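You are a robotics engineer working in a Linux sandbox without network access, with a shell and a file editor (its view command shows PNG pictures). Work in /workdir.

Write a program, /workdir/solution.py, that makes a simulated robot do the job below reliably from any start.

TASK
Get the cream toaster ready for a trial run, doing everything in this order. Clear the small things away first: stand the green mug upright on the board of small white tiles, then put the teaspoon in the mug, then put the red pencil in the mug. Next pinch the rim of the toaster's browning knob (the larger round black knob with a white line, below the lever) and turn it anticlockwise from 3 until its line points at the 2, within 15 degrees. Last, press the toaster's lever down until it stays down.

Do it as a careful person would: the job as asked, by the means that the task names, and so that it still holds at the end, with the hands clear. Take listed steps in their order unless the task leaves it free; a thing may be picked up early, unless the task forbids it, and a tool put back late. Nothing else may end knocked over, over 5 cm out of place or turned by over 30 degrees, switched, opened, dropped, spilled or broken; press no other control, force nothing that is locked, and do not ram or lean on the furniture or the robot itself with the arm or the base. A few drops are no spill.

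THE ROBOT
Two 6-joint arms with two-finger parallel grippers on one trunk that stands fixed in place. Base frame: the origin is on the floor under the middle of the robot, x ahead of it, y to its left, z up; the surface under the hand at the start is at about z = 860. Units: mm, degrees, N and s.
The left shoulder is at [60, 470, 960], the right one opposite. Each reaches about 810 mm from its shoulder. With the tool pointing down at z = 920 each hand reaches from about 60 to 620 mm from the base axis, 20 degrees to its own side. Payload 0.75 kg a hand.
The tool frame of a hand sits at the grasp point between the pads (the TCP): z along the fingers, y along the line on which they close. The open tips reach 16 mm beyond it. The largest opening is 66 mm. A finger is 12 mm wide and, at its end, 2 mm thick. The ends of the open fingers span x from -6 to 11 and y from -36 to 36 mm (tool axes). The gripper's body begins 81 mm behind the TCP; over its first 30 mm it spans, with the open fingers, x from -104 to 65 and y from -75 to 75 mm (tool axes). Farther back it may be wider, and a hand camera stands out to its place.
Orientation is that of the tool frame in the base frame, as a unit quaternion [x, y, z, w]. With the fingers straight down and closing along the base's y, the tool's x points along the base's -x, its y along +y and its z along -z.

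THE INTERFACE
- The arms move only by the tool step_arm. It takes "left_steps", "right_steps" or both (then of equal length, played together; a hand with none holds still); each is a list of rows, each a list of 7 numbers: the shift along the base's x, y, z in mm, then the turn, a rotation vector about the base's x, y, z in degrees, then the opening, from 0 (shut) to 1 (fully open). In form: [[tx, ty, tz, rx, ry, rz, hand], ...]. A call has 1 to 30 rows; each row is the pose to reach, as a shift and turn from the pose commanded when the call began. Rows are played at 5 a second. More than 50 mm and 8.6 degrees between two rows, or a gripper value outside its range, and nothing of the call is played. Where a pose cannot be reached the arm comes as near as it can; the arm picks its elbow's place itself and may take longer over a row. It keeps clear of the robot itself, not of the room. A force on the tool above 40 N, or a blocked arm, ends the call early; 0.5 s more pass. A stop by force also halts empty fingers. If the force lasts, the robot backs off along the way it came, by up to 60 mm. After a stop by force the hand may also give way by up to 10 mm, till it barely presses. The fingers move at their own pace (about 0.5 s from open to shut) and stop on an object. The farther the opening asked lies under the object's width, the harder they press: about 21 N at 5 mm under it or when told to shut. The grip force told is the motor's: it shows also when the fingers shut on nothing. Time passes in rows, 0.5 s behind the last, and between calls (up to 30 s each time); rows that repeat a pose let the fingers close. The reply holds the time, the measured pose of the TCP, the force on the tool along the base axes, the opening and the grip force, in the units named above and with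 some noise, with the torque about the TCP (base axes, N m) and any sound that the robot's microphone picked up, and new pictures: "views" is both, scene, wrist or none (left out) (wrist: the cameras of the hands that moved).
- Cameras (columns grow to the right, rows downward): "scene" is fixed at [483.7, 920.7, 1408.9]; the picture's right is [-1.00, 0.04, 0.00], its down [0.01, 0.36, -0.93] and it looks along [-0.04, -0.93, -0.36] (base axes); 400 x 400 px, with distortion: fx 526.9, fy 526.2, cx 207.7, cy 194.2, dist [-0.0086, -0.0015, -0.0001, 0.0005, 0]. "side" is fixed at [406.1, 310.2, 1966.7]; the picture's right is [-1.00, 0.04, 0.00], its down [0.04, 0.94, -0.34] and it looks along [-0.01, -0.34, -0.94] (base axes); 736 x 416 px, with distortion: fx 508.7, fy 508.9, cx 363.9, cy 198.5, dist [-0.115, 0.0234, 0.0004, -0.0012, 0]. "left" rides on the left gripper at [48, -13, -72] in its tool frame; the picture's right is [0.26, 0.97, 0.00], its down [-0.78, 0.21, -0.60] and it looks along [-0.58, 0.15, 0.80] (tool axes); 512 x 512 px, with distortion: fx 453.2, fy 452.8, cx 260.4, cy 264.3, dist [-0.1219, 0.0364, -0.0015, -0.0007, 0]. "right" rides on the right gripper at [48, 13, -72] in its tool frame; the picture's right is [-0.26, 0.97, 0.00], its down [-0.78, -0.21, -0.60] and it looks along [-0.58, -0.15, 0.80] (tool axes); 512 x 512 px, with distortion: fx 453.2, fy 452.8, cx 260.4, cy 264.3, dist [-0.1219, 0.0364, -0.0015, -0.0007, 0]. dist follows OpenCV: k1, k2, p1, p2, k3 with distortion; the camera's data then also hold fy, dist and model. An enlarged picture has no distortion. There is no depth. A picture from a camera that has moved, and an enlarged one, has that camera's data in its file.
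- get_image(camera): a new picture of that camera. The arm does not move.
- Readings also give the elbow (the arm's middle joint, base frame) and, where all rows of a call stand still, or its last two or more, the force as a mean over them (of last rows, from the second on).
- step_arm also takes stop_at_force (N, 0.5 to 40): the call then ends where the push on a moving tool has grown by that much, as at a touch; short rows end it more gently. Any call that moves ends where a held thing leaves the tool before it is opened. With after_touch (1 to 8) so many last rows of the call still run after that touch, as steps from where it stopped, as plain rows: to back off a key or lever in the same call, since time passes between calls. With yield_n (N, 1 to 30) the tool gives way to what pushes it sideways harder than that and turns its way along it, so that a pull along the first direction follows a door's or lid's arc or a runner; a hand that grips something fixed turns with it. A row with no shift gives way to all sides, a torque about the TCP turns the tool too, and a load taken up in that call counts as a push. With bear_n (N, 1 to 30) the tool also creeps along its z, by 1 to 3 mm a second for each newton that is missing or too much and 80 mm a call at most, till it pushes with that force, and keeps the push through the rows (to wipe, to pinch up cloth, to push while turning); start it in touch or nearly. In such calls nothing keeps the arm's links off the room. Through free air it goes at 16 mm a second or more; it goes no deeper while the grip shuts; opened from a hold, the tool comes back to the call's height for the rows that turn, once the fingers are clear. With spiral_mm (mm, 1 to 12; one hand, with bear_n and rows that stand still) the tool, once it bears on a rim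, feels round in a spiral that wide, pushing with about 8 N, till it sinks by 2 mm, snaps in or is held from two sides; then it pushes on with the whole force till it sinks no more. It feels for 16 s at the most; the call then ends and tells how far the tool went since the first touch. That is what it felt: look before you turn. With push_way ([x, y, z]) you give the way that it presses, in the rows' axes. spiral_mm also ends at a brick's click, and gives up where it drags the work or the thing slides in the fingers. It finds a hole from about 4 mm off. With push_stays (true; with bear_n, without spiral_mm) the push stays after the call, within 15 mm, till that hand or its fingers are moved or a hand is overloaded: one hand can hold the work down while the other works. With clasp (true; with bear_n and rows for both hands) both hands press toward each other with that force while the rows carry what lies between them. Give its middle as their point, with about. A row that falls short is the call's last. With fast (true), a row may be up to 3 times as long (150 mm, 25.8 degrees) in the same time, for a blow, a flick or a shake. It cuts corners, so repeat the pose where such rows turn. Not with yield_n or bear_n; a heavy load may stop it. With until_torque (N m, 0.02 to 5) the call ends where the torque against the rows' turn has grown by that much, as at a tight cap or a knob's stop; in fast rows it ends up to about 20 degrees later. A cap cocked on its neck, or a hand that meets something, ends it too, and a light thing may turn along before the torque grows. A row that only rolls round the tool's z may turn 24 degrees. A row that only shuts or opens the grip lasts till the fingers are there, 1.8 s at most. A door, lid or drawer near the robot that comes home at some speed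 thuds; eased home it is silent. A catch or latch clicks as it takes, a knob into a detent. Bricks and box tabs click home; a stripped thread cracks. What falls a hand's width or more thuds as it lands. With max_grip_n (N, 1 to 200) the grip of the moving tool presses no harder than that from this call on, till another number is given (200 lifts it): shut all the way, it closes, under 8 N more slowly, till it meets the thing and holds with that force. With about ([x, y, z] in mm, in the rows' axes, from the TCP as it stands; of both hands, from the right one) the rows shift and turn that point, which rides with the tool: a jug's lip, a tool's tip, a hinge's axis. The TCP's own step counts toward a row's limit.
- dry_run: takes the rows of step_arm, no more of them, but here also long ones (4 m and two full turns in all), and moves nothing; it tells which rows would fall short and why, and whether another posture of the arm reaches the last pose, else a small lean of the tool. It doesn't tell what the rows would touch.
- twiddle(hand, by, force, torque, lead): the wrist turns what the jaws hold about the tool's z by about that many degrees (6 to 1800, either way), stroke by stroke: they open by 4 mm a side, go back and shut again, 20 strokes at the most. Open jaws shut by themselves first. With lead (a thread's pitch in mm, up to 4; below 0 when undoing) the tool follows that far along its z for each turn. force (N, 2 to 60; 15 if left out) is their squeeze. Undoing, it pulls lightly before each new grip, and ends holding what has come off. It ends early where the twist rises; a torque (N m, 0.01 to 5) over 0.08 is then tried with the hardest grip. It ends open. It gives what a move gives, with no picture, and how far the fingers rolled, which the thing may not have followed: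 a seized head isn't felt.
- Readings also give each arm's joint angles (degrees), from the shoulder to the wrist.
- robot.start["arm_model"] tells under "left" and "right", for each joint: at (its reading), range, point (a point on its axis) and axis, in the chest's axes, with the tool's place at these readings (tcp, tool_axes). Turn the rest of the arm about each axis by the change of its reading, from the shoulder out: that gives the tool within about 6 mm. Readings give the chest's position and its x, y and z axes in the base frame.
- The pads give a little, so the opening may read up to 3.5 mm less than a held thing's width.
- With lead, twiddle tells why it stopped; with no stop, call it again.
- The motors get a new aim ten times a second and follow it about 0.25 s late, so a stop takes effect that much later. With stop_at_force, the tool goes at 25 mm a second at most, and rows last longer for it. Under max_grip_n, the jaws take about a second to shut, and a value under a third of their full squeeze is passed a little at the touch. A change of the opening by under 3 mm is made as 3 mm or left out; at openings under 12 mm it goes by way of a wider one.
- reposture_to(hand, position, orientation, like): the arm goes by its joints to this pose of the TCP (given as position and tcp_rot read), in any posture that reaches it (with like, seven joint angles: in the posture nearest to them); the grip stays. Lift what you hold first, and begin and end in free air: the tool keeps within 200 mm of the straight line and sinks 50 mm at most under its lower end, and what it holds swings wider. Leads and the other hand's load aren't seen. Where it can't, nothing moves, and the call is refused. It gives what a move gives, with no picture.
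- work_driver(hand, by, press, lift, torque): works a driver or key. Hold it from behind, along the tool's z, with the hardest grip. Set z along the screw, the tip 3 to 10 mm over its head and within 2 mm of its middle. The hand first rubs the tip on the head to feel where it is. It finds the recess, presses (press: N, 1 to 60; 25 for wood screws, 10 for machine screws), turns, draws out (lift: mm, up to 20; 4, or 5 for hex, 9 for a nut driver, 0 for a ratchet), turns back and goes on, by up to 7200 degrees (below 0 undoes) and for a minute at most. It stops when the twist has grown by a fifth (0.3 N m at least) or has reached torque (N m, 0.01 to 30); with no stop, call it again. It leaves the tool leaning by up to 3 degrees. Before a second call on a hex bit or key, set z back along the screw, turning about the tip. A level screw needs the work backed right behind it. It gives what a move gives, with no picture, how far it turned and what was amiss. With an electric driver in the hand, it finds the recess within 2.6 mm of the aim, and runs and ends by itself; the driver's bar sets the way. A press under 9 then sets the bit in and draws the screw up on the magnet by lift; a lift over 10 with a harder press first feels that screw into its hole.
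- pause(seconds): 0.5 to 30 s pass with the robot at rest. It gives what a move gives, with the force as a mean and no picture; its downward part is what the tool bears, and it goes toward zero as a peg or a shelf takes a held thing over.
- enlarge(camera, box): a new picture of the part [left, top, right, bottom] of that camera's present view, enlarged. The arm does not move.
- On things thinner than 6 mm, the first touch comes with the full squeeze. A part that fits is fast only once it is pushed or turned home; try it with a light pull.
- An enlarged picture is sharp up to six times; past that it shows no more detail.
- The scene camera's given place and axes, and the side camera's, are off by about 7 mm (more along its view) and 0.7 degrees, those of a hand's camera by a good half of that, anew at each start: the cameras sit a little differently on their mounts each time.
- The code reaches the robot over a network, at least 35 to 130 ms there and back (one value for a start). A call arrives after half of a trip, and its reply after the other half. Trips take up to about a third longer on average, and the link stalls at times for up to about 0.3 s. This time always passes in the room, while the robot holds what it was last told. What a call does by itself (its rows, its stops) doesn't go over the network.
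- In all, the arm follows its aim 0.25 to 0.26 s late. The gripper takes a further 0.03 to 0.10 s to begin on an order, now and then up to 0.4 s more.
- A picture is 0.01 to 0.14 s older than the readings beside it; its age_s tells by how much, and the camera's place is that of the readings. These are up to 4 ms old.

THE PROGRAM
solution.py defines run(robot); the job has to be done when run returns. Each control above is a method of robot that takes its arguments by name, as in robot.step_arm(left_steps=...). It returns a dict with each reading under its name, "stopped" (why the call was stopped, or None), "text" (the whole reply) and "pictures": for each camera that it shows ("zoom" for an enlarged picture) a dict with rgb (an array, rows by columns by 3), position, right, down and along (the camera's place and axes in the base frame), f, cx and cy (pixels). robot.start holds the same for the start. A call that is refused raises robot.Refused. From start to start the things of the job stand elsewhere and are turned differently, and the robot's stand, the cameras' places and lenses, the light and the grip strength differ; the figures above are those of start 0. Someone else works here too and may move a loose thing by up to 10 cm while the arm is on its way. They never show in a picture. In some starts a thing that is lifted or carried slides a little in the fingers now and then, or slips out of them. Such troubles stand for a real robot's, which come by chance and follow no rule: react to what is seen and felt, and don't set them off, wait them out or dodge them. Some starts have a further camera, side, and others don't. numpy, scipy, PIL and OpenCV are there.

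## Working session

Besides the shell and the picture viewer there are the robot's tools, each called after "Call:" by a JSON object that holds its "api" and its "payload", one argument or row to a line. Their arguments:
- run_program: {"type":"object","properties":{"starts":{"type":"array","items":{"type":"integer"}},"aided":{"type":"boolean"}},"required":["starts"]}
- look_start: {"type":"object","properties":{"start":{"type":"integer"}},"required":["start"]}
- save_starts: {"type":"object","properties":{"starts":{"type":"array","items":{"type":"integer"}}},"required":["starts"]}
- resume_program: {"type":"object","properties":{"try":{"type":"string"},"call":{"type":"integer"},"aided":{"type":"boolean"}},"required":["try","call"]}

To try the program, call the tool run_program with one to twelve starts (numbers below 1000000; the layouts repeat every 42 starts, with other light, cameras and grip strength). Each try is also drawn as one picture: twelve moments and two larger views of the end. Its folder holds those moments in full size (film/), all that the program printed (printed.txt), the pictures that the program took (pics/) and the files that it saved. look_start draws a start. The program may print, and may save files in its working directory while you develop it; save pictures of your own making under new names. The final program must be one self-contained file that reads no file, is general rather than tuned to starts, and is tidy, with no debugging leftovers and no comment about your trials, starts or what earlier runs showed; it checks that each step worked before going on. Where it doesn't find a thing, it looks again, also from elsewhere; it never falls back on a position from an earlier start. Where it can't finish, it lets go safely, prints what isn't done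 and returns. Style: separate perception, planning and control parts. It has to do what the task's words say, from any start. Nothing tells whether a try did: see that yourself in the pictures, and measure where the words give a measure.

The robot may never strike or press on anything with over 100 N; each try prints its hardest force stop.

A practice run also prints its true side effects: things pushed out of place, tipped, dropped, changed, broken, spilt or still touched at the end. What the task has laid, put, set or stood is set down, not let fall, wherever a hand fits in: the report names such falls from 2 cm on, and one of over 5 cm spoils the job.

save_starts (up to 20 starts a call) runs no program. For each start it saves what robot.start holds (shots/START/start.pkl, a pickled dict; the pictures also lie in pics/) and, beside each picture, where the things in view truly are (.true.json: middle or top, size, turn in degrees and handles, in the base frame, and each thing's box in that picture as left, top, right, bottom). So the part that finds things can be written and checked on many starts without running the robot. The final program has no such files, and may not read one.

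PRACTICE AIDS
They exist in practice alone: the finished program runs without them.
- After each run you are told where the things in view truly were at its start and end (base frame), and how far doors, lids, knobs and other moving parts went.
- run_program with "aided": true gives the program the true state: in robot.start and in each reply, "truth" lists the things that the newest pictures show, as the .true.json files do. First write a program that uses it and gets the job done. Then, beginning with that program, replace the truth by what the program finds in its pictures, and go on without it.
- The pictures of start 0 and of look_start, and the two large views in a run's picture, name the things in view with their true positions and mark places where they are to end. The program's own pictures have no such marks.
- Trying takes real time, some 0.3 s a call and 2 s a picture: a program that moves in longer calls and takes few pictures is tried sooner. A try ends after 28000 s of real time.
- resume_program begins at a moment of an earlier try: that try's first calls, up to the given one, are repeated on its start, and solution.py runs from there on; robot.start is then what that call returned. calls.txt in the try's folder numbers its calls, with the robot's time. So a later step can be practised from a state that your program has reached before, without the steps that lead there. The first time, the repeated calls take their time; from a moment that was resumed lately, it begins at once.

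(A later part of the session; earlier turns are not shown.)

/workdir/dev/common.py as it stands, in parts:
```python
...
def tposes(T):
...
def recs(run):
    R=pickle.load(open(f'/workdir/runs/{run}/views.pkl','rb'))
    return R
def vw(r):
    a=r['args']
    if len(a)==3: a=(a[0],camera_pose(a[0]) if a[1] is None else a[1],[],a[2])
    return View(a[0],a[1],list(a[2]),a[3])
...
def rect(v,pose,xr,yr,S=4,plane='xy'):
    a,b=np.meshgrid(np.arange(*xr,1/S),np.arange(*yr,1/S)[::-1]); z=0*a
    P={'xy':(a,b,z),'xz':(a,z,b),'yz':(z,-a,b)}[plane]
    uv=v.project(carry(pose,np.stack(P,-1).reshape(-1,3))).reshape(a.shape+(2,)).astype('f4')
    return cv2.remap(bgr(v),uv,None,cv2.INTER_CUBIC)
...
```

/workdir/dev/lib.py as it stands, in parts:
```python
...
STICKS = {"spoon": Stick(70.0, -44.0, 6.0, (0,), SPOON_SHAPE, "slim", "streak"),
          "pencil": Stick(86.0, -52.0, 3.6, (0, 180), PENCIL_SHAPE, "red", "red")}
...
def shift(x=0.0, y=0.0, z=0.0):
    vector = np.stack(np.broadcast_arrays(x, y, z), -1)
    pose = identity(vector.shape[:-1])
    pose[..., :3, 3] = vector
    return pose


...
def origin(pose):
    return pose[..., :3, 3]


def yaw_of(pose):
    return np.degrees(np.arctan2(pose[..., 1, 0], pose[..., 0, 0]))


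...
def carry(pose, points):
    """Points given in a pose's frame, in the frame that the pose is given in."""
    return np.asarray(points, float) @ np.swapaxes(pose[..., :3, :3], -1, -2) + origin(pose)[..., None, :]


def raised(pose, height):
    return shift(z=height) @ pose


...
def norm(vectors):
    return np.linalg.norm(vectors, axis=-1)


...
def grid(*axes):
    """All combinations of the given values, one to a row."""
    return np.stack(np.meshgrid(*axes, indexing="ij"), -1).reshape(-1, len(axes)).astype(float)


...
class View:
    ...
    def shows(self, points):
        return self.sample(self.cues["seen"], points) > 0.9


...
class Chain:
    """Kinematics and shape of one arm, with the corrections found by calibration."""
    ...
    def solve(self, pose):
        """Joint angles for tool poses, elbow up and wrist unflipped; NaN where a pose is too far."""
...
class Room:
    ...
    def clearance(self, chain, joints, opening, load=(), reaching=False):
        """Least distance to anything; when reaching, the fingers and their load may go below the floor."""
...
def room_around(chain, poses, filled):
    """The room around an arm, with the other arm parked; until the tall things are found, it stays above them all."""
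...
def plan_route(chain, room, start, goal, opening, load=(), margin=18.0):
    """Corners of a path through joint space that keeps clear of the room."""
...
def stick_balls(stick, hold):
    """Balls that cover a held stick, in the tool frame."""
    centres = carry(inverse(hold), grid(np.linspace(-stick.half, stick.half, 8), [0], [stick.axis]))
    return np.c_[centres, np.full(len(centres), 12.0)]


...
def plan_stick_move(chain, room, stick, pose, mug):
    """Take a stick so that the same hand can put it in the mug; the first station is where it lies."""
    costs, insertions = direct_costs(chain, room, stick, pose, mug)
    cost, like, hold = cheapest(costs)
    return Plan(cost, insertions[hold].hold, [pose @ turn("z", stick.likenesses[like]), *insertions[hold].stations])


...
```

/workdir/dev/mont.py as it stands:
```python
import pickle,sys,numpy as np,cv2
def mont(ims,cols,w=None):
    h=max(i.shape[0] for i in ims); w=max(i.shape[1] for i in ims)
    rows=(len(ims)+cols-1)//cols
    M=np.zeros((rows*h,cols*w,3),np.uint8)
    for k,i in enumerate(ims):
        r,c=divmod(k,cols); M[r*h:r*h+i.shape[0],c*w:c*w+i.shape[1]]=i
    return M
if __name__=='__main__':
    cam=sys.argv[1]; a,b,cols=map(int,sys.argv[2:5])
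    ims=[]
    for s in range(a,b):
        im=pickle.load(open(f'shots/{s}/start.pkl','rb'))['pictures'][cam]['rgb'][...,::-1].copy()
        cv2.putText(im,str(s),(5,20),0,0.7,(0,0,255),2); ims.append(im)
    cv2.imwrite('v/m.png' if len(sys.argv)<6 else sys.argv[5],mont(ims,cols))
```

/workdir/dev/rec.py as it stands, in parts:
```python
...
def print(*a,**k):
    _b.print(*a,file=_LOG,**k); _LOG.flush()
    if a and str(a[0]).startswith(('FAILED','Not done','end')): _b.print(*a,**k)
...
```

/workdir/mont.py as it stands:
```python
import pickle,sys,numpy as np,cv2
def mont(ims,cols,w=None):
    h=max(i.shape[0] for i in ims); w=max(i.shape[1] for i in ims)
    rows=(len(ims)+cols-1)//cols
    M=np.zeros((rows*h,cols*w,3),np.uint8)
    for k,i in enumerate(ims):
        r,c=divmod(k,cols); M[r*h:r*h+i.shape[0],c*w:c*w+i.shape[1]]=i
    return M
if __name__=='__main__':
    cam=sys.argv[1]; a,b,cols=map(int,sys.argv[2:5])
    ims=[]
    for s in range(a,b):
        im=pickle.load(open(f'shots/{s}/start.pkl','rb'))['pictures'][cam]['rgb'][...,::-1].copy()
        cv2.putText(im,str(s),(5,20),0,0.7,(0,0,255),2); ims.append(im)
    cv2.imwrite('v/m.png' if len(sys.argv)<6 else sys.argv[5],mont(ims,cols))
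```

```bash
cd /workdir; cat src/p3_plan.py src/p3b_grasps.py
```

```text
# ======================================================================================================
# Planning
# ======================================================================================================

UPPER_ARM = (59.55, 0.0, 300.0)
FOREARM = 300.0
HAND = 199.8
FULL_OPENING = 66.0
JOINT_LOW = np.array([-60, -75, 28, -165, 15, -168.0])
JOINT_HIGH = np.array([120, 66, 150, 165, 108, 168.0])
JOINT_EFFORT = np.array([1.0, 1.0, 0.7, 0.5, 0.5, 0.3])
UPPER_ARM_BALLS, ARM_BALLS = 4, 11
PARKED = np.array([-35, -35, 100, 0, 90, 0.0])


def finger_balls(opening):
    """Centre and radius of balls that cover both fingers, in the tool frame."""
    finger = ((0, 1, 11, 6), (0, 4, -2, 9), (-8, 9, -22, 11), (8, 9, -22, 11), (-15, 13, -46, 14), (16, 13, -46, 14))
    return [(x, side * (opening / 2 + y), z, r) for side in (-1, 1) for x, y, z, r in finger]


class Chain:
    """Kinematics and shape of one arm, with the corrections found by calibration."""

    def __init__(self, side, mount):
        self.sign = 1 if side == "right" else -1
        self.shoulder = shift(60, -470 * self.sign, 960)
        self.nominal_mount = self.mount = mount
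        self.offsets = np.zeros(6)

    def frames(self, joints):
        """Poses of the upper arm, the forearm and the tool."""
        q1, q2, q3, q4, q5, q6 = np.moveaxis(joints, -1, 0)
        upper = self.shoulder @ turn("z", self.sign * q1) @ turn("y", q2)
        fore = upper @ shift(*UPPER_ARM) @ turn("y", q3 - 90)
        wrist = fore @ shift(FOREARM) @ turn("x", self.sign * q4) @ turn("y", q5) @ turn("x", self.sign * q6)
        return upper, fore, wrist @ shift(HAND) @ turn("y", 90.0)

    def forward(self, joints):
        return self.frames(joints)[2]

    def solve(self, pose):
        """Joint angles for tool poses, elbow up and wrist unflipped; NaN where a pose is too far."""
        x, y, z = np.moveaxis(origin(pose) - HAND * pose[..., :3, 2] - origin(self.shoulder), -1, 0)
        radius, length = np.hypot(x, y), np.hypot(UPPER_ARM[0], UPPER_ARM[2])
        span = np.hypot(radius, z)
        with np.errstate(invalid="ignore"):
            rise = np.arctan2(z, radius) + np.arccos((length ** 2 + span ** 2 - FOREARM ** 2) / (2 * length * span))
        azimuth = np.degrees(np.arctan2(y, x))
        lean = np.degrees(np.arctan2(UPPER_ARM[2], UPPER_ARM[0]) - rise)
        dip = np.degrees(np.arctan2(length * np.sin(rise) - z, radius - length * np.cos(rise)))
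        rest = turn("y", -dip) @ turn("z", -azimuth) @ pose @ turn("y", -90.0)
        twist = np.degrees(np.arctan2(rest[..., 1, 0], -rest[..., 2, 0]))
        bend = np.degrees(np.arccos(np.clip(rest[..., 0, 0], -1, 1)))
        roll = np.degrees(np.arctan2(rest[..., 0, 1], rest[..., 0, 2]))
        return np.stack([self.sign * azimuth, lean, dip - lean + 90, self.sign * twist, bend, self.sign * roll], -1)

    def balls(self, joints, opening, load=()):
        """Centres and radii of balls that cover the arm, and which of them may come down to the bench."""
        body = [(x, y, -88, 17) for x in (-11, 13) for y in (-62, -37, -12, 12, 37, 62)]
        body += [(57, 13 * self.sign, -81, 14), (35, 13 * self.sign, -88, 9), (-62, 0, -122, 20)]
        body += [(-87, y, -113, 25) for y in (-8, 8)] + [(0, 0, -120, 32), (0, 0, -160, 35), (0, 0, -200, 38)]
        low = finger_balls(opening) + list(load)
        parts = [grid([0], [0], np.linspace(100, 300, UPPER_ARM_BALLS), [45]),
                 grid(np.linspace(0, 270, ARM_BALLS - UPPER_ARM_BALLS), [0], [0], [34]), np.array(body + low, float)]
        centres = np.concatenate([carry(frame, part[:, :3]) for frame, part in zip(self.frames(joints), parts)], -2)
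        radii = np.vstack(parts)[:, 3]
        return centres, radii, np.arange(len(radii)) >= len(radii) - len(low)

    def gravity(self, joints):
        """Rough torques of the arm's own weight about its joints, in N m."""
        upper, fore, tool = self.frames(joints)
        elbow, wrist = origin(fore), origin(tool) - HAND * tool[:3, 2]
        masses = ((0.79, carry(upper, [(21, 0, 226)])[0]), (0.74, carry(fore, [(188, 0, 0)])[0]),
                  (0.96, carry(tool, [(-17, 0, -100)])[0]))
        bend = (fore @ turn("x", self.sign * joints[3]))[:3, 1]
        hinges = ((origin(upper), upper[:3, 1], 0), (elbow, upper[:3, 1], 1), (wrist, self.sign * fore[:3, 0], 2),
                  (wrist, bend, 2))
        torques = [sum(np.cross(at - pivot, (0, 0, -9.81e-3 * mass)) @ axis for mass, at in masses[first:])
                   for pivot, axis, first in hinges]
        return np.array([0, *torques, 0])


def within_limits(joints):
    return ((joints >= JOINT_LOW) & (joints <= JOINT_HIGH)).all(-1)


def effort(start, end):
    return norm((end - start) * JOINT_EFFORT)


class Block:
    """An upright box with rounded corners, from the bench up to a height; with no sides left, a cylinder."""

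    def __init__(self, pose, half, top, rounding=0.0):
        self.to_local, self.half, self.top, self.rounding = inverse(pose), np.array(half) - rounding, top, rounding

    def distance(self, points):
        beyond = np.abs(carry(self.to_local, points)[..., :2]) - self.half
        aside = norm(np.maximum(beyond, 0)) + np.minimum(beyond.max(-1), 0) - self.rounding
        above = points[..., 2] - self.top
        return np.hypot(np.maximum(aside, 0), np.maximum(above, 0)) + np.minimum(np.maximum(aside, above), 0)


class Room:
    """What an arm has to keep clear of: named blocks, and a floor that lies above the low things."""

    def __init__(self, blocks, floor):
        self.blocks, self.floor = blocks, floor

    def without(self, *names, floor=None):
        return Room({name: block for name, block in self.blocks.items() if name not in names}, floor or self.floor)

    def distance(self, points):
        return np.min([block.distance(points) for block in self.blocks.values()], 0)

    def clearance(self, chain, joints, opening, load=(), reaching=False):
        """Least distance to anything; when reaching, the fingers and their load may go below the floor."""
        centres, radii, low = chain.balls(joints, opening, load)
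        gaps = np.where(low & reaching, np.inf, centres[..., 2] - self.floor)
        gaps[..., :UPPER_ARM_BALLS] = np.inf
        from_column = norm(centres[..., ARM_BALLS:, :2] - origin(chain.shoulder)[:2]) - 90
        gaps[..., ARM_BALLS:] = np.minimum(gaps[..., ARM_BALLS:], from_column)
        return (np.minimum(gaps, self.distance(centres)) - radii).min(-1)

    def in_sight(self, eyes, target):
        """Whether the lines from the eyes to a target pass by all blocks that do not hold the target."""
        line = target + (eyes[:, None] - target) * np.linspace(0.1, 1, 12)[:, None]
        others = [block for block in self.blocks.values() if block.distance(target[None])[0] > 0]
        return np.all([np.ones(len(eyes), bool)] + [block.distance(line).min(1) > 8 for block in others], 0)


def room_around(chain, poses, filled):
    """The room around an arm, with the other arm parked; until the tall things are found, it stays above them all."""
    idle = shift(60, 470 * chain.sign) @ turn("z", -chain.sign * PARKED[0])
    blocks = {"arm": Block(idle @ shift(80), (230, 95), 2000, 80)}
    if "board" in poses:
        blocks["board"] = Block(poses["board"], BOARD_HALF, BENCH + BOARD_HEIGHT)
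    if "toaster" in poses:
        blocks["toaster"] = Block(poses["toaster"] @ shift(*TOASTER_MIDDLE), TOASTER_HALF, BENCH + TOASTER_HEIGHT, 30)
        blocks["knobs"] = Block(poses["toaster"] @ shift(2, 28), (7, 40), BENCH + KNOB_HEIGHT + KNOB_RADIUS)
        blocks["lever"] = Block(poses["toaster"] @ shift(0, LEVER_ASIDE), (-LEVER_FRONT, 17), BENCH + LEVER_TOP)
    if "mug" in poses:
        rim = poses["mug"][2, 3] + MUG_HEIGHT
        blocks["mug"] = Block(poses["mug"], (MUG_RADIUS,) * 2, rim, MUG_RADIUS)
        blocks["handle"] = Block(poses["mug"] @ shift(55), (MUG_HANDLE - 55, 7), rim - 8)
        if filled:
            blocks["contents"] = Block(poses["mug"], (MUG_RADIUS + filled / 2,) * 2, rim + filled, MUG_RADIUS + filled / 2)
    unknown = TOASTER_HEIGHT if "toaster" not in poses else BOARD_HEIGHT + MUG_HEIGHT if "mug" not in poses else CLUTTER
    return Room(blocks, BENCH + unknown)


def plan_route(chain, room, start, goal, opening, load=(), margin=18.0):
    """Corners of a path through joint space that keeps clear of the room."""
    ends = room.clearance(chain, np.array([start, goal]), opening, load)

    def clear(corners):
        path = np.vstack([np.linspace(a, b, 2 + int(effort(a, b) / 2.5)) for a, b in zip(corners, corners[1:])])
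        needed = np.minimum(margin, np.minimum(ends[0] + effort(start, path), ends[1] + effort(goal, path)) - 4)
        return (room.clearance(chain, path, opening, load) >= needed).all()

    if clear([start, goal]):
        return np.array([start, goal])
    rng = np.random.default_rng(0)
    for shares, spread in (([0.5], 12), ([0.5], 25), ([0.1, 0.9], 15), ([0.1, 0.9], 30)):
        middles = start + np.array(shares)[:, None] * (goal - start)
        vias = middles + rng.normal((0, -spread / 2, 0, 0, 0, 0), spread, (300, len(shares), 6))
        vias = vias[within_limits(vias).all(1)]
        vias = vias[(room.clearance(chain, vias, opening, load) > margin).all(1)]
        routes = [np.vstack([start, via, goal]) for via in vias]
        for route in sorted(routes, key=lambda route: effort(route[:-1], route[1:]).sum())[:60]:
            if clear(route):
                return route
    raise Setback("no free path for the arm")


def plan_line(chain, start, end, pitch=8.0):
    """Joint angles along the straight way between two tool poses."""
    step = step_between(start, end)
    count = 2 + int(max(norm(step[:3]), 3 * norm(step[3:])) / pitch)
    path = chain.solve(np.array([stepped(start, step * share) for share in np.linspace(0, 1, count)]))
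    if not (np.abs(np.diff(path, axis=0)) < 20).all():
        raise Setback("the arm cannot follow a straight line there")
    return path


def eased(chain, corners, speed):
    """Postures, one for each row, along the corners of a joint path; the pace eases in and out."""
    fine = np.vstack([np.linspace(a, b, 8, endpoint=False) for a, b in zip(corners, corners[1:])] + [corners[-1]])
    lengths = np.maximum(norm(np.diff(origin(chain.forward(fine)), axis=0)), 4 * np.abs(np.diff(fine, axis=0)).max(1))
    marks = np.r_[0, np.cumsum(lengths)]
    shares = np.linspace(0, 1, 2 + int(1.3 * marks[-1] * 5 / speed))[1:]
    ways = marks[-1] * (shares - 0.6 * np.sin(2 * np.pi * shares) / (2 * np.pi))
    return np.stack([np.interp(ways, marks, column) for column in fine.T], 1)


def viewpoints(chain, room, points, wish):
    """Postures that show some points, and how far each falls short of the wish (distance, elevation, azimuths)."""
    target, (distance, elevation, azimuths) = points.mean(0), wish
    spans = ((0.85 * distance, distance + 220), (max(10, elevation - 35), min(88, elevation + 25)), azimuths,
             (0, 360), (-20, 2), (-10, 10))
    rng = np.random.default_rng(int(1000 * np.abs(target).sum()))
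    far, steep, azimuth, roll, raised, aside = (rng.uniform(*span, 20000) for span in spans)
    cameras = shift(*target) @ pointing(azimuth, steep, roll) @ shift(z=-far) @ turn("x", raised) @ turn("y", aside)
    joints = chain.solve(cameras @ inverse(chain.mount))
    good = np.flatnonzero(within_limits(joints))[:2000]
    good = good[(room.clearance(chain, joints[good], FULL_OPENING) > 22) & room.in_sight(origin(cameras[good]), target)]

    rays = carry(inverse(cameras[good]), points)
    rays /= norm(rays)[..., None]
    balls = np.array(finger_balls(FULL_OPENING))
    centres = carry(inverse(chain.mount), balls[:, :3])
    covered = (rays @ centres.T > np.sqrt(norm(centres) ** 2 - (balls[:, 3] + 3) ** 2)).any(-1)
    outside = np.abs(rays[..., :2]).max(-1) > 0.5 * rays[..., 2]
    lost, stretch = (covered | outside).mean(1), np.maximum(58 - joints[good, 2], 0)
    off_wish = 0.4 * np.abs(far[good] - distance) + 1.2 * np.abs(steep[good] - elevation)
    return joints[good], off_wish + 400 * lost + stretch ** 2 / 3


def most_telling(chain, candidates, taken, board):
    """How much a sighting of the board from each candidate posture would add to the calibration."""
    joints = np.vstack([candidates, *taken])

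    def seen(errors):
        cameras = chain.forward(joints + errors[:6]) @ chain.mount @ from_step(errors[6:12])
        return inverse(cameras) @ board @ placed(*errors[12:14], 0, errors[14])

    spread = np.r_[OFFSET_SPREAD, MOUNT_SPREAD, 10, 10, 2]
    slopes = np.stack([step_between(seen(0 * spread), seen(error)) * (1, 1, 1, 3, 3, 3) for error in np.diag(spread)], -1)
    news = np.swapaxes(slopes, 1, 2) @ slopes / 0.6 ** 2
    return np.linalg.slogdet(np.eye(len(spread)) + news[len(candidates):].sum(0) + news[:len(candidates)])[1]



# ------------------------------------------------------------------------------------------ holds

DOWN = turn("y", 180.0)
FROM_TIPS = shift(-3, 0, -16)       # leads from the middle of the fingers' ends to the TCP
RIM_OPENING, STICK_OPENING, KNOB_OPENING = 32.0, 36.0, 42.0
CARRY_HEIGHT = BENCH + CLUTTER + 20
RELAY_COST = 70.0                   # a stick is laid down on the way if the direct plan costs more
RAKE_COST = 120.0                   # and it is first drawn into the open if that saves more than this
RAKE_LENGTH = 80.0

Plan = namedtuple("Plan", "cost hold stations")     # the tool's pose in a thing's frame, and that thing's poses


def strain(chain, room, poses, opening, load=()):
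    """Cost of sequences of tool poses: it grows near obstacles, joint limits and full stretch; infinite beyond them."""
    joints = chain.solve(poses)
    slack = np.minimum(joints - JOINT_LOW, JOINT_HIGH - joints).min((-2, -1))
    cost, fits = np.full(slack.shape, np.inf), slack > 0
    gap = room.clearance(chain, joints[fits], opening, load, reaching=True).min(-1)
    way = effort(joints[fits][:, :-1], joints[fits][:, 1:]).sum(-1)
    stretch = np.maximum(54 - joints[fits][..., 2].min(-1), 0)
    cost[fits] = np.where(gap > 3, 200 / np.maximum(gap, 3) + 80 / (slack[fits] + 3) + way / 15 + stretch ** 2 / 8, np.inf)
    return cost


def cheapest(costs):
    index = np.unravel_index(costs.argmin(), costs.shape)
    return costs[index], *index


def hovering(pose):
    """Where the hand waits above a tool pose, with that place in its camera's view."""
    return raised(backed(pose, 30), 28)


def from_above(poses, short=8):
    """The way down to each tool pose, ending a little short of it."""
    return np.stack([hovering(poses), raised(poses, 28), raised(poses, short)], -3)


def plan_mug_move(chain, room, mug, goal):
    """Pinch the mug's wall at the rim and carry it low to a goal.

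    To reach far, the hand tilts along the wall; beyond that it leans across it, and the mug leans along at first.
    """
    around, side, tilt, lean = grid(np.arange(45, 316, 10), (-90, 90), np.arange(-60, 61, 6), np.arange(0, 57, 8)).T
    on_wall = turn("z", around) @ shift(MUG_RADIUS - MUG_WALL / 2 - (tilt / 28) ** 2, 0, MUG_HEIGHT - 8)
    holds = (on_wall @ turn("z", side) @ DOWN @ shift(tilt / 5.5, 0, 10 - np.abs(tilt) / 10)
             @ turn("y", tilt) @ FROM_TIPS)
    shares = np.array([0, 0, 0.25, 0.5, 0.75, 1, 1])
    leaning = on_wall[:, None] @ turn("y", lean[:, None] * ramp(shares, 0.7, 0)) @ inverse(on_wall)[:, None]
    awkward = (tilt / 9) ** 2 + 4 * np.maximum(np.abs(tilt) - 48, 0) + lean + 5 * np.maximum(lean - 36, 0)
    picking = strain(chain, room, from_above(mug @ leaning[:, 0] @ holds, 0), RIM_OPENING) + awkward
    some = np.argsort(picking)[:100]

    x, y, _ = (origin(mug) + shares[:, None] * (goal - origin(mug))).T
    z = np.r_[mug[2, 3], [CARRY_HEIGHT] * 5, goal[2]]
    stations = placed(x, y, z, yaw_of(mug) + np.arange(-120, 121, 10)[:, None] * shares) @ leaning[some, None]
    outline = np.vstack([rings([MUG_RADIUS], (10, 90), 12), (MUG_HANDLE, 0, 50)])
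    around_mug = room.without("handle", "board")
    gaps = around_mug.distance(carry(stations, outline)).min((-2, -1))
    brushing = 8 * np.maximum(min(around_mug.distance(carry(mug, outline)).min(), 20) - gaps, 0)
    carrying = strain(chain, room.without("handle"), stations @ holds[some, None, None], RIM_OPENING)
    cost, hold, way = cheapest(picking[some, None] + carrying + brushing)
    return Plan(cost, holds[some[hold]], stations[hold, way])


def stick_holds(pinch, rolls=(0,), cants=(0,)):
    """Fingertips on the surface, across a stick; unrolled, the hand's camera looks towards its front end.

    The hand tilts along the stick and cants across it. Returns the holds and how awkward each is.
    """
    roll, tilt, cant = grid(rolls, np.arange(-40, 41, 10), cants).T
    low_corner = 5 * np.abs(np.sin(np.radians(tilt))) + STICK_OPENING / 2 * np.abs(np.sin(np.radians(cant)))
    holds = shift(pinch, 0, low_corner) @ turn("x", cant) @ turn("z", roll) @ DOWN @ turn("y", tilt) @ FROM_TIPS
    return holds, (tilt / 15) ** 2 + 1.5 * np.abs(cant)


def stick_balls(stick, hold):
    """Balls that cover a held stick, in the tool frame."""
    centres = carry(inverse(hold), grid(np.linspace(-stick.half, stick.half, 8), [0], [stick.axis]))
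    return np.c_[centres, np.full(len(centres), 12.0)]


def stick_picks(chain, room, stick, poses, holds):
    """Cost of taking a stick at each pose, for each of its likenesses and each hold."""
    alike = poses[..., None, :, :] @ turn("z", np.array(stick.likenesses, float))
    return strain(chain, room, from_above(alike[..., None, :, :] @ holds), STICK_OPENING)


def plan_insertion(chain, room, stick, hold, mug):
    """Lower a held stick, front end first, from above the mug to its floor."""
    azimuth, lean = grid(np.arange(0, 360, 10), np.arange(-20, 21, 5)).T
    heights = np.array([MUG_HEIGHT + 30, MUG_HEIGHT / 2, MUG_FLOOR + 4])
    aside = -44 * np.tan(np.radians(lean))[:, None] * (0, 0.5, 1)
    stations = (shift(*origin(mug)) @ turn("z", azimuth[:, None]) @ shift(aside, 0, heights)
                @ turn("y", 90 + lean[:, None]) @ shift(-stick.half, 0, -stick.axis))
    cost, way = cheapest(strain(chain, room, stations @ hold, STICK_OPENING) + (lean / 8) ** 2)
    return Plan(cost, hold, stations[way])


def direct_costs(chain, room, stick, poses, mug):
    """Cost of bringing a stick from each pose into the mug, by likeness and hold, and the insertion for each hold."""
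    holds, awkward = stick_holds(stick.pinch)
    insertions = [plan_insertion(chain, room, stick, hold, mug) for hold in holds]
    return stick_picks(chain, room, stick, poses, holds) + awkward + [plan.cost for plan in insertions], insertions


def plan_stick_move(chain, room, stick, pose, mug):
    """Take a stick so that the same hand can put it in the mug; the first station is where it lies."""
    costs, insertions = direct_costs(chain, room, stick, pose, mug)
    cost, like, hold = cheapest(costs)
    return Plan(cost, insertions[hold].hold, [pose @ turn("z", stick.likenesses[like]), *insertions[hold].stations])


def free_places(room, stick, poses):
    """Poses for a stick on the bench, between the things that are known to stand on it and clear of them."""
    corners = [origin(pose) for pose in poses.values()] + list(carry(poses["toaster"], grid((20, 250), (-40, 100), [0])))
    sides = ConvexHull(np.array(corners)[:, :2]).equations
    x, y, yaw = grid(np.arange(*WORK_AREA[:2], 25), np.arange(*WORK_AREA[2:], 25), np.arange(0, 360, 30)).T
    places = placed(x, y, BENCH, yaw)
    points = carry(places, grid(np.linspace(-stick.half, stick.half, 7), [0], [0]))
    inside = (points[..., :2] @ sides[:, :2].T + sides[:, 2]).max((1, 2)) < 25
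    return places[inside & (room.distance(points).min(1) > 25)]


def plan_stick_relay(chain, room, stick, pose, places, onward):
    """Lay a stick down at one of some places, given the cost of going on from each."""
    options = [stick_holds(pinch, (0, 180), (-20, -10, 0, 10, 20)) for pinch in (-25, 8)]
    holds, awkward = map(np.concatenate, zip(*options))
    picking = stick_picks(chain, room, stick, pose, holds) + awkward
    some = np.argsort(picking.min(0))[:16]
    laying = stick_picks(chain, room, stick._replace(likenesses=(0,)), places, holds[some])
    way = norm(origin(places) - origin(pose)) / 30
    cost, place, like, hold = cheapest(picking[:, some] + laying + (onward + way)[:, None, None])
    return Plan(cost, holds[some[hold]], [pose @ turn("z", stick.likenesses[like]), places[place]])


def plan_stick_rake(chain, room, stick, pose):
    """Draw a stick out of a tight place, with the shut fingertips slanting down behind it."""
    side, skew, pitch, roll, along, behind = grid((-90, 90), np.arange(-60, 61, 20), np.arange(35, 76, 10),
                                                  np.arange(0, 360, 45), np.arange(-50, 51, 25), (0, 5, 10)).T
    ahead = turn("z", side + skew)
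    holds = shift(along) @ ahead @ shift(behind, 0, 4) @ pointing(0, pitch, roll) @ FROM_TIPS
    stations = pose @ ahead[:, None] @ shift(-np.linspace(0, RAKE_LENGTH, 3)) @ inverse(ahead)[:, None]
    drawing = stations @ holds[:, None]
    poses = np.concatenate([from_above(drawing[:, 0]), drawing, hovering(drawing[:, -1:])], 1)
    gaps = room.distance(carry(stations[:, 1:], grid(np.linspace(-stick.half, stick.half, 7), [0], [0]))).min(-1)
    awkward = np.maximum(70 - gaps, 0).sum(1) / 2 + np.abs(skew) / 5 + np.abs(along) / 5 + 3 * (10 - behind)
    cost, way = cheapest(strain(chain, room, poses, 0.0) + awkward)
    return Plan(cost, holds[way], stations[way])


def plan_knob_stroke(chain, room, toaster, by):
    """Pinch the knob's rim, coming down at a slant, and turn it clockwise by an angle."""
    pitch, middle, roll = grid(np.arange(12, 45, 2), np.arange(-40, 41, 4), (0, 180)).T
    holds = turn("x", middle - by / 2) @ shift(TOASTER_FACE - 4 - pitch / 16) @ pointing(0, pitch, roll) @ FROM_TIPS
    stations = toaster @ shift(z=KNOB_HEIGHT) @ turn("x", np.linspace(0, by, 5))
    turning = shift(-8) @ stations @ holds[:, None]
    poses = np.concatenate([backed(turning[:, :1], 35), turning, backed(turning[:, -1:], 35)], 1)
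    cost, hold = cheapest(strain(chain, room, poses, KNOB_OPENING) + (pitch / 12) ** 2)
    return Plan(cost, holds[hold], stations)


def plan_knob_turn(chain, room, toaster, by):
    """The whole turn in one stroke or, where that is a stretch, its first half."""
    whole, half = (plan_knob_stroke(chain, room, toaster, share * by) for share in (1, 0.5))
    return whole if whole.cost < half.cost + 10 else half._replace(cost=half.cost + 10)


def plan_lever_press(chain, room, toaster):
    """Push the lever's paddle straight down with the shut fingertips."""
    azimuth, pitch, roll = grid(np.arange(-30, 31, 10), np.arange(35, 66, 5), (0, 180)).T
    holds = shift(LEVER_FRONT + 12.5, 0, 5 * np.cos(np.radians(pitch))) @ pointing(azimuth, pitch, roll) @ FROM_TIPS
    stations = toaster @ shift(0, LEVER_ASIDE, LEVER_TOP - np.array([-20, 0, LEVER_TRAVEL / 2, LEVER_TRAVEL + 5]))
    cost, hold = cheapest(strain(chain, room, stations @ holds[:, None], 0.0) + ((pitch - 52) / 8) ** 2 + (azimuth / 12) ** 2)
    return Plan(cost, holds[hold], stations)
```

```bash
cd /workdir; cat dev/rec.py; cat dev/x6.py; cat dev/x9.py | head -40; cat dev/common.py | head -60; ls runs/026_start73
```

```text
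# ---- development recorder
import pickle as _pickle, time as _time
np.set_printoptions(precision=1,suppress=True,linewidth=200)
REC=[]; TRUTH={}
JOB=[]; FREE={}
def _truth(r,n=0):
    held=JOB[0].held.name if JOB and JOB[0].held else None
    if held: FREE[held]=n
    for t in r.get('truth') or []:
        o=TRUTH.get(t['name']); k={'teaspoon':'spoon'}.get(t['name'],t['name'])
        if o and 'centre' in o and 'centre' in t and o['n']>FREE.get(k,-9)+1 and k!='toaster lever' and norm(np.array(t['centre'])-o['centre'])>6:
            print('   MOVED',k,o['centre'],t['centre'],'calls',o['n'],n,'tilt',t.get('tilt'),'hands',r.get('left_position'),r.get('right_position'))
        TRUTH[t['name']]=dict(t,n=n)
def tposes(T=TRUTH):
    P={}
    if 'mug' in T: t=T['mug']; P['mug']=placed(*t['centre'][:2],t['foot_top_z'][0],t['yaw'])@shift(-19)
    if 'tile sample board' in T: t=T['tile sample board']; P['board']=placed(*t['centre'][:2],882,t['yaw'])
    for a,b in(('spoon','teaspoon'),('pencil','pencil')):
        if b in T: t=T[b]; P[a]=placed(*t['centre'][:2],860,t['yaw'])
    if 'toaster browning dial' in T: P['toaster']=placed(*T['toaster browning dial']['centre'][:2],860,0)
    elif 'toaster lever' in T: h=T['toaster lever']['handles'][0]; P['toaster']=placed(h[0]+9.5,h[1]-30,860,0)
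    return P
class Rec:
    def __init__(s,robot): s.r=robot; s.start=robot.start; s.Refused=robot.Refused; s.n=0; s.t=0; _truth(robot.start)
    def __getattr__(s,k):
        def f(**kw):
            r=getattr(s.r,k)(**kw); s.n+=1; s.t=r.get('time',s.t); _truth(r,s.n); s.last=r
            if r.get('stopped') or 'out of reach' in r['text']: print('   !! call',s.n,k,str(r.get('stopped'))[:75],[l for l in r['text'].split('\n') if 'reach' in l])
            if 'left the tool' in str(r.get('stopped')): print('   SLIP',JOB[0].held and JOB[0].held.name,r.get(JOB[0].active.side+'_position'),[(k,t['centre'],t.get('tilt')) for k,t in TRUTH.items() if k in('mug','teaspoon','pencil') and t['n']==s.n])
            snd=[l for l in r['text'].split('\n') if 'sound' in l.lower() or 'heard' in l.lower()]
            if snd: print('   ~~ call',s.n,snd)
            return r
        return f
_vi=View.__init__
def _init(s,picture,pose,tints,hidden=()):
    t0=list(tints); _vi(s,picture,pose,tints,hidden); s.idx=len(REC)
    import sys; names=[]; f=sys._getframe(1)
    while f is not None and len(names)<6: names.append(f.f_code.co_name); f=f.f_back
    REC.append(dict(args=(picture,pose,t0,hidden),truth=dict(TRUTH),by=names))
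View.__init__=_init
def dump(): _pickle.dump(REC,open('views.pkl','wb'))

def _err(name,pose):
    P=tposes()
    if pose is None or name not in P: return None
    d=step_between(P[name],pose); y=wrapped(yaw_of(pose)-yaw_of(P[name]))
    return np.r_[d[:3],wrapped(2*y)/2 if name in('pencil','board') else y]
def report(name,view,pose,score):
    d=view.eye-origin(pose) if pose is not None else np.ones(3)
    print('   see',name,'v%d%s'%(view.idx,getattr(view,'side','s')[0]),'%.2f'%score,'d%.0f el%.0f'%(norm(d),np.degrees(np.arcsin(d[2]/norm(d)))),_err(name.split()[-1],pose))
PEEK=False
def peek(job,arm,tag,goal=None):
    if not PEEK: return
    v=arm.view(); name,hold,_=job.held; t=TRUTH[{'spoon':'teaspoon'}.get(name,name)]
    c={'mug':(19,0,47.5),'spoon':(0,0,7),'pencil':(0,0,3.6)}[name]
    d=carry(inverse(arm.pose),[t['centre']])[0]-carry(inverse(hold),[c])[0]
    print('   peek',tag,'v%d'%v.idx,'w',arm.width,'F',np.round(arm.reply[arm.side+'_wrist_force']),'inhand',d,'z',t['foot_top_z'],'tilt',t.get('tilt'))
_av=Arm.view
def _view(s,*a,**k):
    v=_av(s,*a,**k); v.side=s.side; REC[v.idx].update(side=s.side,readings=s.readings,offsets=s.chain.offsets.copy(),mount=s.chain.mount,nominal=s.chain.nominal_mount,width=s.width); return v
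Arm.view=_view

import builtins as _b
_LOG=open('log.txt','w')
def print(*a,**k):
    _b.print(*a,file=_LOG,**k); _LOG.flush()
    if a and str(a[0]).startswith(('FAILED','Not done','end')): _b.print(*a,**k)
def in_mug(name):
    t=TRUTH['teaspoon' if name=='spoon' else name]; m=origin(tposes()['mug']); d=np.array(t['centre'])-m
    return norm(d[:2])<35 and d[2]>45
def run(robot):
    global PEEK; PEEK=False
    robot=Rec(robot); job=Job(robot); JOB.append(job)
    try:
        for what,attempt,check in job.steps():
            print('==',what,robot.n,robot.t)
            if not job.achieve(attempt,check): print('FAILED'); break
            if 'bear' in what: print('   board',_err('board',job.poses['board']),[a.chain.offsets for a in job.arms])
        job.clear_hands(); print('end',robot.n,robot.t)
    except Setback as x: print('SETBACK',x)
    finally: dump()
CAL={'left': ([-0.32016962332656534, 0.13450173413200253, 0.014312639049086709, -0.8500862329360945, 2.3171171923308345, -2.036087282524169], [[0.25525779321000264, -0.7771242243882452, -0.575257680413333, 47.621028911163876], [0.9668531132500451, 0.20134026012738754, 0.15702597571908938, -14.080589761232336], [-0.006206158574806682, -0.5962717832673325, 0.802758646216246, -72.81456730708159], [0.0, 0.0, 0.0, 1.0]]), 'right': ([-0.14781735326711287, 0.19911986123569328, 0.26918633064053293, 2.2717582310169124, -0.6426981996430768, -2.8715349873478937], [[-0.2552750128651918, -0.776600383389334, -0.5759570403478164, 48.87364356564499], [0.966861337133142, -0.20274783962358583, -0.15515304794003149, 13.13694832386655], [0.003717870867738032, -0.5964772904709017, 0.8026213424702229, -72.26675704070584], [0.0, 0.0, 0.0, 1.0]])}
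def run(robot):
    global PEEK; PEEK=True
    st=dict(robot.pause(seconds=0.5)); st['pictures']={}
    for c in('scene','left','right'): st['pictures'].update(robot.get_image(camera=c)['pictures'])
    robot=Rec(robot); robot.start=st; job=Job(robot); JOB.append(job)
    for a in job.arms: a.chain.offsets,a.chain.mount=map(np.array,CAL[a.side])
    job.poses.update(board=placed(345,252,882,-90),toaster=placed(476,-77,860,0),mug=placed(346,252,882,40))
    try:
        job.active=job.arms[1]; job.recover(); job.clear_hands(); job.locate('toaster'); job.locate('mug')
        for what,attempt,check in job.steps()[2:]:
            print('==',what,robot.n,robot.t)
            if not job.achieve(attempt,check): print('FAILED'); break
        job.clear_hands(); print('end',robot.n,robot.t)
    finally: dump()
import sys,json,glob,pickle,time
sys.path.insert(0,'/workdir/dev')
from lib import *
from mont import mont
np.set_printoptions(precision=1,suppress=True,linewidth=200)
def truth(s):
    T={}
    for f in glob.glob(f'/workdir/shots/{s}/pics/*.true.json'):
        for t in json.load(open(f))['things']: T.setdefault(t['name'],{}).update(t)
    return T
def start(s): return pickle.load(open(f'/workdir/shots/{s}/start.pkl','rb'))
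def tposes(T):
    P={}
    if 'mug' in T: t=T['mug']; P['mug']=placed(*t['centre'][:2],t['foot_top_z'][0],t['yaw'])@shift(-19)
    if 'tile sample board' in T: t=T['tile sample board']; P['board']=placed(*t['centre'][:2],882,t['yaw'])
    for a,b in(('spoon','teaspoon'),('pencil','pencil')):
        if b in T: t=T[b]; P[a]=placed(*t['centre'][:2],860,t['yaw'])
    if 'toaster browning dial' in T: P['toaster']=placed(*T['toaster browning dial']['centre'][:2],860,0)
    elif 'toaster lever' in T: h=T['toaster lever']['handles'][0]; P['toaster']=placed(h[0]+9.5,h[1]-30,860,0)
    return P
def recs(run):
    R=pickle.load(open(f'/workdir/runs/{run}/views.pkl','rb'))
    return R
def vw(r):
    a=r['args']
    if len(a)==3: a=(a[0],camera_pose(a[0]) if a[1] is None else a[1],[],a[2])
    return View(a[0],a[1],list(a[2]),a[3])
def sv(p): return View(p,camera_pose(p),[])
def bgr(v): return np.ascontiguousarray(v.rgb[...,::-1]).astype('u1')
def rect(v,pose,xr,yr,S=4,plane='xy'):
    a,b=np.meshgrid(np.arange(*xr,1/S),np.arange(*yr,1/S)[::-1]); z=0*a
    P={'xy':(a,b,z),'xz':(a,z,b),'yz':(z,-a,b)}[plane]
    uv=v.project(carry(pose,np.stack(P,-1).reshape(-1,3))).reshape(a.shape+(2,)).astype('f4')
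    return cv2.remap(bgr(v),uv,None,cv2.INTER_CUBIC)
def ticks(im,xr,yr,S=4,d=10):
    for t in range(int(np.ceil(xr[0]/d))*d,int(xr[1]),d):
        x=int((t-xr[0])*S); im[::4,x]=(0,0,255) if t==0 else (255,120,0); cv2.putText(im,str(t),(x+1,9),0,.33,(0,0,255))
    for t in range(int(np.ceil(yr[0]/d))*d,int(yr[1]),d):
        y=min(int((yr[1]-t)*S),im.shape[0]-1); im[y,::4]=(0,0,255) if t==0 else (255,120,0); cv2.putText(im,str(t),(0,y-1),0,.33,(0,0,255))
    return im
calls.txt
film
film.png
log.txt
pics
printed.txt
solution.py
views.pkl
```

```bash
cd /workdir/dev; cat > t40.py <<'E'
from common import *
R=recs('026_start73')
r=R[25]; print(r['by'], r['side'])
ch=Chain('left',r['nominal']); ch.offsets=r['offsets']; ch.mount=r['mount']
P0=tposes(R[24]['truth']); P1=tposes(R[27]['truth'])
print({k:(origin(v),yaw_of(v)) for k,v in P0.items()}); print({k:(origin(v),yaw_of(v)) for k,v in P1.items()})
poses={k:P0[k] for k in('board','toaster','mug','spoon')}
room=room_around(ch,poses,0)
plan=plan_stick_move(ch,room,STICKS['spoon'],P0['spoon'],P0['mug']); print(plan.cost)
pick=plan.stations[0]@plan.hold; above=plan.stations[1]@plan.hold
load=stick_balls(STICKS['spoon'],plan.hold)
poses['mug']=P1['mug']; room=room_around(ch,poses,0)
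a,b=ch.solve(above),ch.solve(raised(pick,60)); print(a,b,room.clearance(ch,np.array([a,b]),0,load))
try: print(plan_route(ch,room,a,b,0,load))
except Setback as e: print(e)
E
python t40.py
```

```text
['view', '_view', 'take_stick', 'move_stick', '<lambda>', 'achieve'] left
{'mug': (array([397.7, 168.8, 882. ]), np.float64(-31.0)), 'board': (array([402., 181., 882.]), np.float64(93.0)), 'spoon': (array([417., -43., 860.]), np.float64(-44.0)), 'pencil': (array([ 370., -306.,  860.]), np.float64(-168.0)), 'toaster': (array([ 552., -167.,  860.]), np.float64(0.0))}
{'mug': (array([404.9, 221.1, 882. ]), np.float64(-32.0)), 'board': (array([402., 181., 882.]), np.float64(93.0)), 'spoon': (array([463., 132., 860.]), np.float64(140.0)), 'pencil': (array([ 370., -306.,  860.]), np.float64(-168.0)), 'toaster': (array([ 552., -167.,  860.]), np.float64(0.0))}
22.83422564118946
[ 67.2   2.3 100.3 -72.5  73.9 -82.2] [57.7 33.9 65.7 -5.3 61.  15.4] [21. 19.]
[[ 67.2   2.3 100.3 -72.5  73.9 -82.2]
 [ 57.7  33.9  65.7  -5.3  61.   15.4]]
```

```bash
cd /workdir; cat > dev/x10.py <<'E'
def run(robot):
    r=robot.pause(seconds=0.5)
    print(r['text'])
    robot.get_image(camera='left')
E
cp dev/x10.py solution.py; grep -rh "left the tool" runs/02*/log.txt | head -3
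```

```text
   !! call 72 step_arm stopped in row 8 (right hand): the held thing left the tool; the commanded  []
Setback: the right arm reports: stopped in row 8 (right hand): the held thing left the tool; the commanded pose is now the measured one.
   !! call 164 step_arm stopped in row 20 (right hand): the held thing left the tool; the commanded []
```

Call:
{"api": "resume_program", "payload": {
  "try": "026_start73",
  "call": 133,
  "aided": true
}}

```text
start 73: the program ran to its end; ended at 302 s after 2 calls; force stops 0; side effects: teaspoon is still touched; picture: runs/027_start73/film.png
truly, at the start (base frame, mm): mug middle [600.0, 39.0, 907.0], turned 27.0 degrees; tile sample board middle [402.0, 181.0, 871.0], turned 93.0 degrees; teaspoon middle [363.0, -54.0, 867.0], turned -168.0 degrees; pencil middle [370.0, -306.0, 864.0], turned -168.0 degrees; toaster browning dial middle [552.0, -167.0, 898.0], turned to 100.0 degrees (shut 0.0, open 250.0); toaster lever middle [661.0, -137.0, 986.0], slid to -0.0 (shut 0.0, open 76.0); marked panel middle [420.0, 453.0, 875.0], turned -90.0 degrees; toaster cancel button middle [555.0, -107.0, 898.0], slid to -0.0 (shut 0.0, open 2.0); MDF panel middle [420.0, 743.0, 875.0], turned -90.0 degrees
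truly, at the end (base frame, mm): mug middle [421.0, 211.0, 930.0], turned -32.0 degrees; tile sample board middle [402.0, 181.0, 871.0], turned 93.0 degrees; teaspoon middle [391.0, 164.0, 1077.0], turned 161.0 degrees; pencil middle [370.0, -306.0, 864.0], turned -168.0 degrees; toaster browning dial middle [552.0, -167.0, 898.0], turned to 100.0 degrees (shut 0.0, open 250.0); toaster lever middle [661.0, -137.0, 986.0], slid to -0.0 (shut 0.0, open 76.0); grout sponge middle [620.0, 163.0, 876.0]; marked panel middle [420.0, 453.0, 875.0], turned -90.0 degrees; toaster cancel button middle [555.0, -107.0, 898.0], slid to -0.0 (shut 0.0, open 2.0)
truly, parts that move: toaster browning dial turns from 0 (shut) to 250 (open) degrees: 100 at the start, 100 to 100 on the way, 100 at the end; toaster lever slides from 0 (shut) to 76 (open) mm: -0 at the start, -0 to -0 on the way, -0 at the end; toaster cancel button slides from 0 (shut) to 2 (open) mm: -0 at the start, -0 to -0 on the way, -0 at the end; vacuum lifter plunger slides from 0 (shut) to 20 (open) mm: -0 at the start, -0 to -0 on the way, -0 at the end; vacuum release button slides from 0 (shut) to 4 (open) mm: -0 at the start, -0 to -0 on the way, -0 at the end
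time: 302.0
left_position: [403.0, 186.7, 1136.8]
left_tcp_rot: [-0.562, 0.563, -0.426, -0.431]
left_wrist_force: [14.5, -5.1, 1.3]
left_mean force: [14.7, -5.55, 1.73]
left_moment: [0.21, -0.14, 0.25]
left_grip_width: 0.9
left_gripper_force: 32.8
left_joint angles: [14.7, 0.9, 0.0, 102.5, 77.8, 72.9, 80.6]
left_elbow: [122.0, 454.1, 1259.2]
right_position: [251.7, -594.3, 1188.3]
right_tcp_rot: [0.33, 0.918, -0.034, 0.22]
right_wrist_force: [2.8, -1.4, 1.2]
right_mean force: [2.42, -1.14, 1.3]
right_moment: [-0.12, -0.04, -0.01]
right_grip_width: 65.8
right_gripper_force: 0.1
right_joint angles: [-35.6, -36.0, 0.0, 100.2, 3.0, 90.3, 4.6]
right_elbow: [-44.2, -396.2, 1238.1]
chest position: [0.1, -0.0, 960.1]
chest axes: [[1.0, 0.0, 0.0], [0.0, 1.0, 0.0], [0.0, 0.0, 1.0]]
```

```bash
cd /workdir; ls runs/027_start73/pics | tail -5
```

```text
165_scene.json
165_scene.png
167_left.json
167_left.png
```

View /workdir/runs/027_start73/pics/167_left.png

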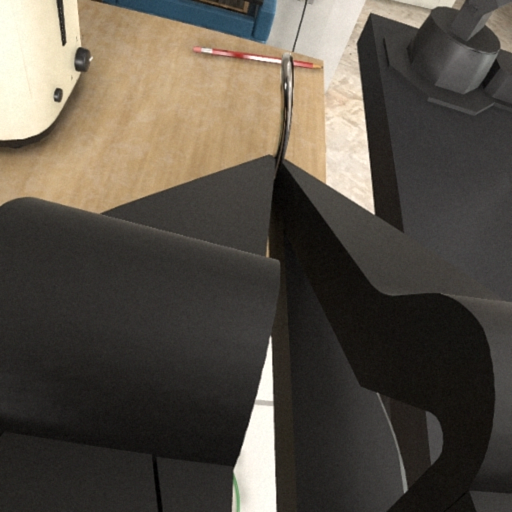

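```bash
cd /workdir/dev; cat m6.py; cat t29.py t30.py; cat > t41.py <<'E'
from common import *
R=recs('026_start73')
P=tposes(R[40]['truth']); sp=P['spoon'].copy(); sp[2,3]=882
ims=[]
for i,r in enumerate(R):
    if i<27 or 'side' not in r: continue
    v=vw(r); pts=carry(sp,grid(np.linspace(-70,70,9),[0],[5]))
    if v.shows(pts).mean()>0.9 and norm(v.eye-origin(sp))<340:
        ims.append(rect(v,sp@shift(0,0,5),(-110,110),(-50,50),2)); print(i,end=' ')
        if len(ims)==12: break
cv2.imwrite('v/a.png',np.vstack([np.hstack(ims[k:k+3]) for k in range(0,len(ims)//3*3,3)]))
E
python t41.py
```

```text
from common import *
# usage: m6.py cols scale run:idx,idx ... shows picture + cues (R=red,G=green,B=grey)
ims=[]
for a in sys.argv[3:]:
    run,idx=a.split(':'); R=recs(run)
    for i in map(int,idx.split(',')):
        v=vw(R[i]); im=cv2.resize(bgr(v),(512,512)); cv2.putText(im,run.split('start')[1]+':'+str(i),(5,30),0,1,(0,0,255),2); ims.append(im)
        c=np.stack([v.cues['grey'],v.cues['green'],v.cues['red']],-1)*255; c[v.valid==0]=60; ims.append(cv2.resize(c.astype('u1'),(512,512)))
m=mont(ims,int(sys.argv[1])); f=float(sys.argv[2]); cv2.imwrite('/workdir/v/a.png',cv2.resize(m,None,fx=f,fy=f,interpolation=cv2.INTER_AREA))
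from common import *
import os
S=STICKS['spoon']; G=S._replace(cue='grey'); res=[]
runs=[os.path.basename(d) for d in sorted(glob.glob('/workdir/runs/02[135]_*')+glob.glob('/workdir/runs/019_*'))][int(sys.argv[1])::2]
for n in runs:
    R=recs(n); near=0; neg=0
    for i,r in enumerate(R):
        T=r['truth']
        if 'teaspoon' not in T: continue
        P=tposes(T); low=T['teaspoon']['centre'][2]<872
        scene='side' not in r
        if scene and i>0: continue
        if not scene and not('locate' in r['by'] and 'move_stick' in r['by'] or 'hints' in r['by']): continue
        v=vw(r); vis=low and v.shows(carry(P['spoon'],SIGHTS['spoon'].points)).mean()>0.8
        if not scene:
            if vis: near+=1
            else: neg+=1
            if (near if vis else neg)>(8 if n.endswith('52') else 2): continue
        area=WORK_AREA if scene or not vis else area_around(origin(P['spoon'])+(5,3,0),140)
        o=[]
        for K in(G,S):
            p,s=find_stick(K,v,area,level(BENCH))
            ok=p is not None and low and norm(origin(p)-origin(P['spoon']))<(50 if scene else 14) and abs(wrapped(yaw_of(p)-yaw_of(P['spoon'])))<20
            o+=[s,ok]
        res.append((n,i,'scene' if scene else 'near' if vis else 'neg',*o))
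pickle.dump(res,open(f'r{sys.argv[1]}.pkl','wb'))
import pickle,numpy as np
R=pickle.load(open('r0.pkl','rb'))+pickle.load(open('r1.pkl','rb'))
for kind in('scene','near','neg'):
    for j,t in((3,'old'),(5,'new')):
        X=[r for r in R if r[2]==kind]
        print(kind,t,'hit',np.sort([r[j] for r in X if r[j+1]])[:14].round(2),sum(r[j+1] for r in X),'miss',[(r[0][4:].replace('start',''),r[1],round(float(r[j]),2)) for r in sorted(X,key=lambda r:-r[j]) if not r[j+1]][:7])
27 30 33 56 63 64 66 69 72 92 97 
```

View /workdir/dev/v/a.png

```text
The path /workdir/dev/v/a.png does not exist. Please provide a valid path.
```

```bash
cd /workdir/dev; sed -i "s#'v/a.png'#'/workdir/v/a.png'#" t41.py; python t41.py
```

```text
27 30 33 56 63 64 66 69 72 92 97 
```

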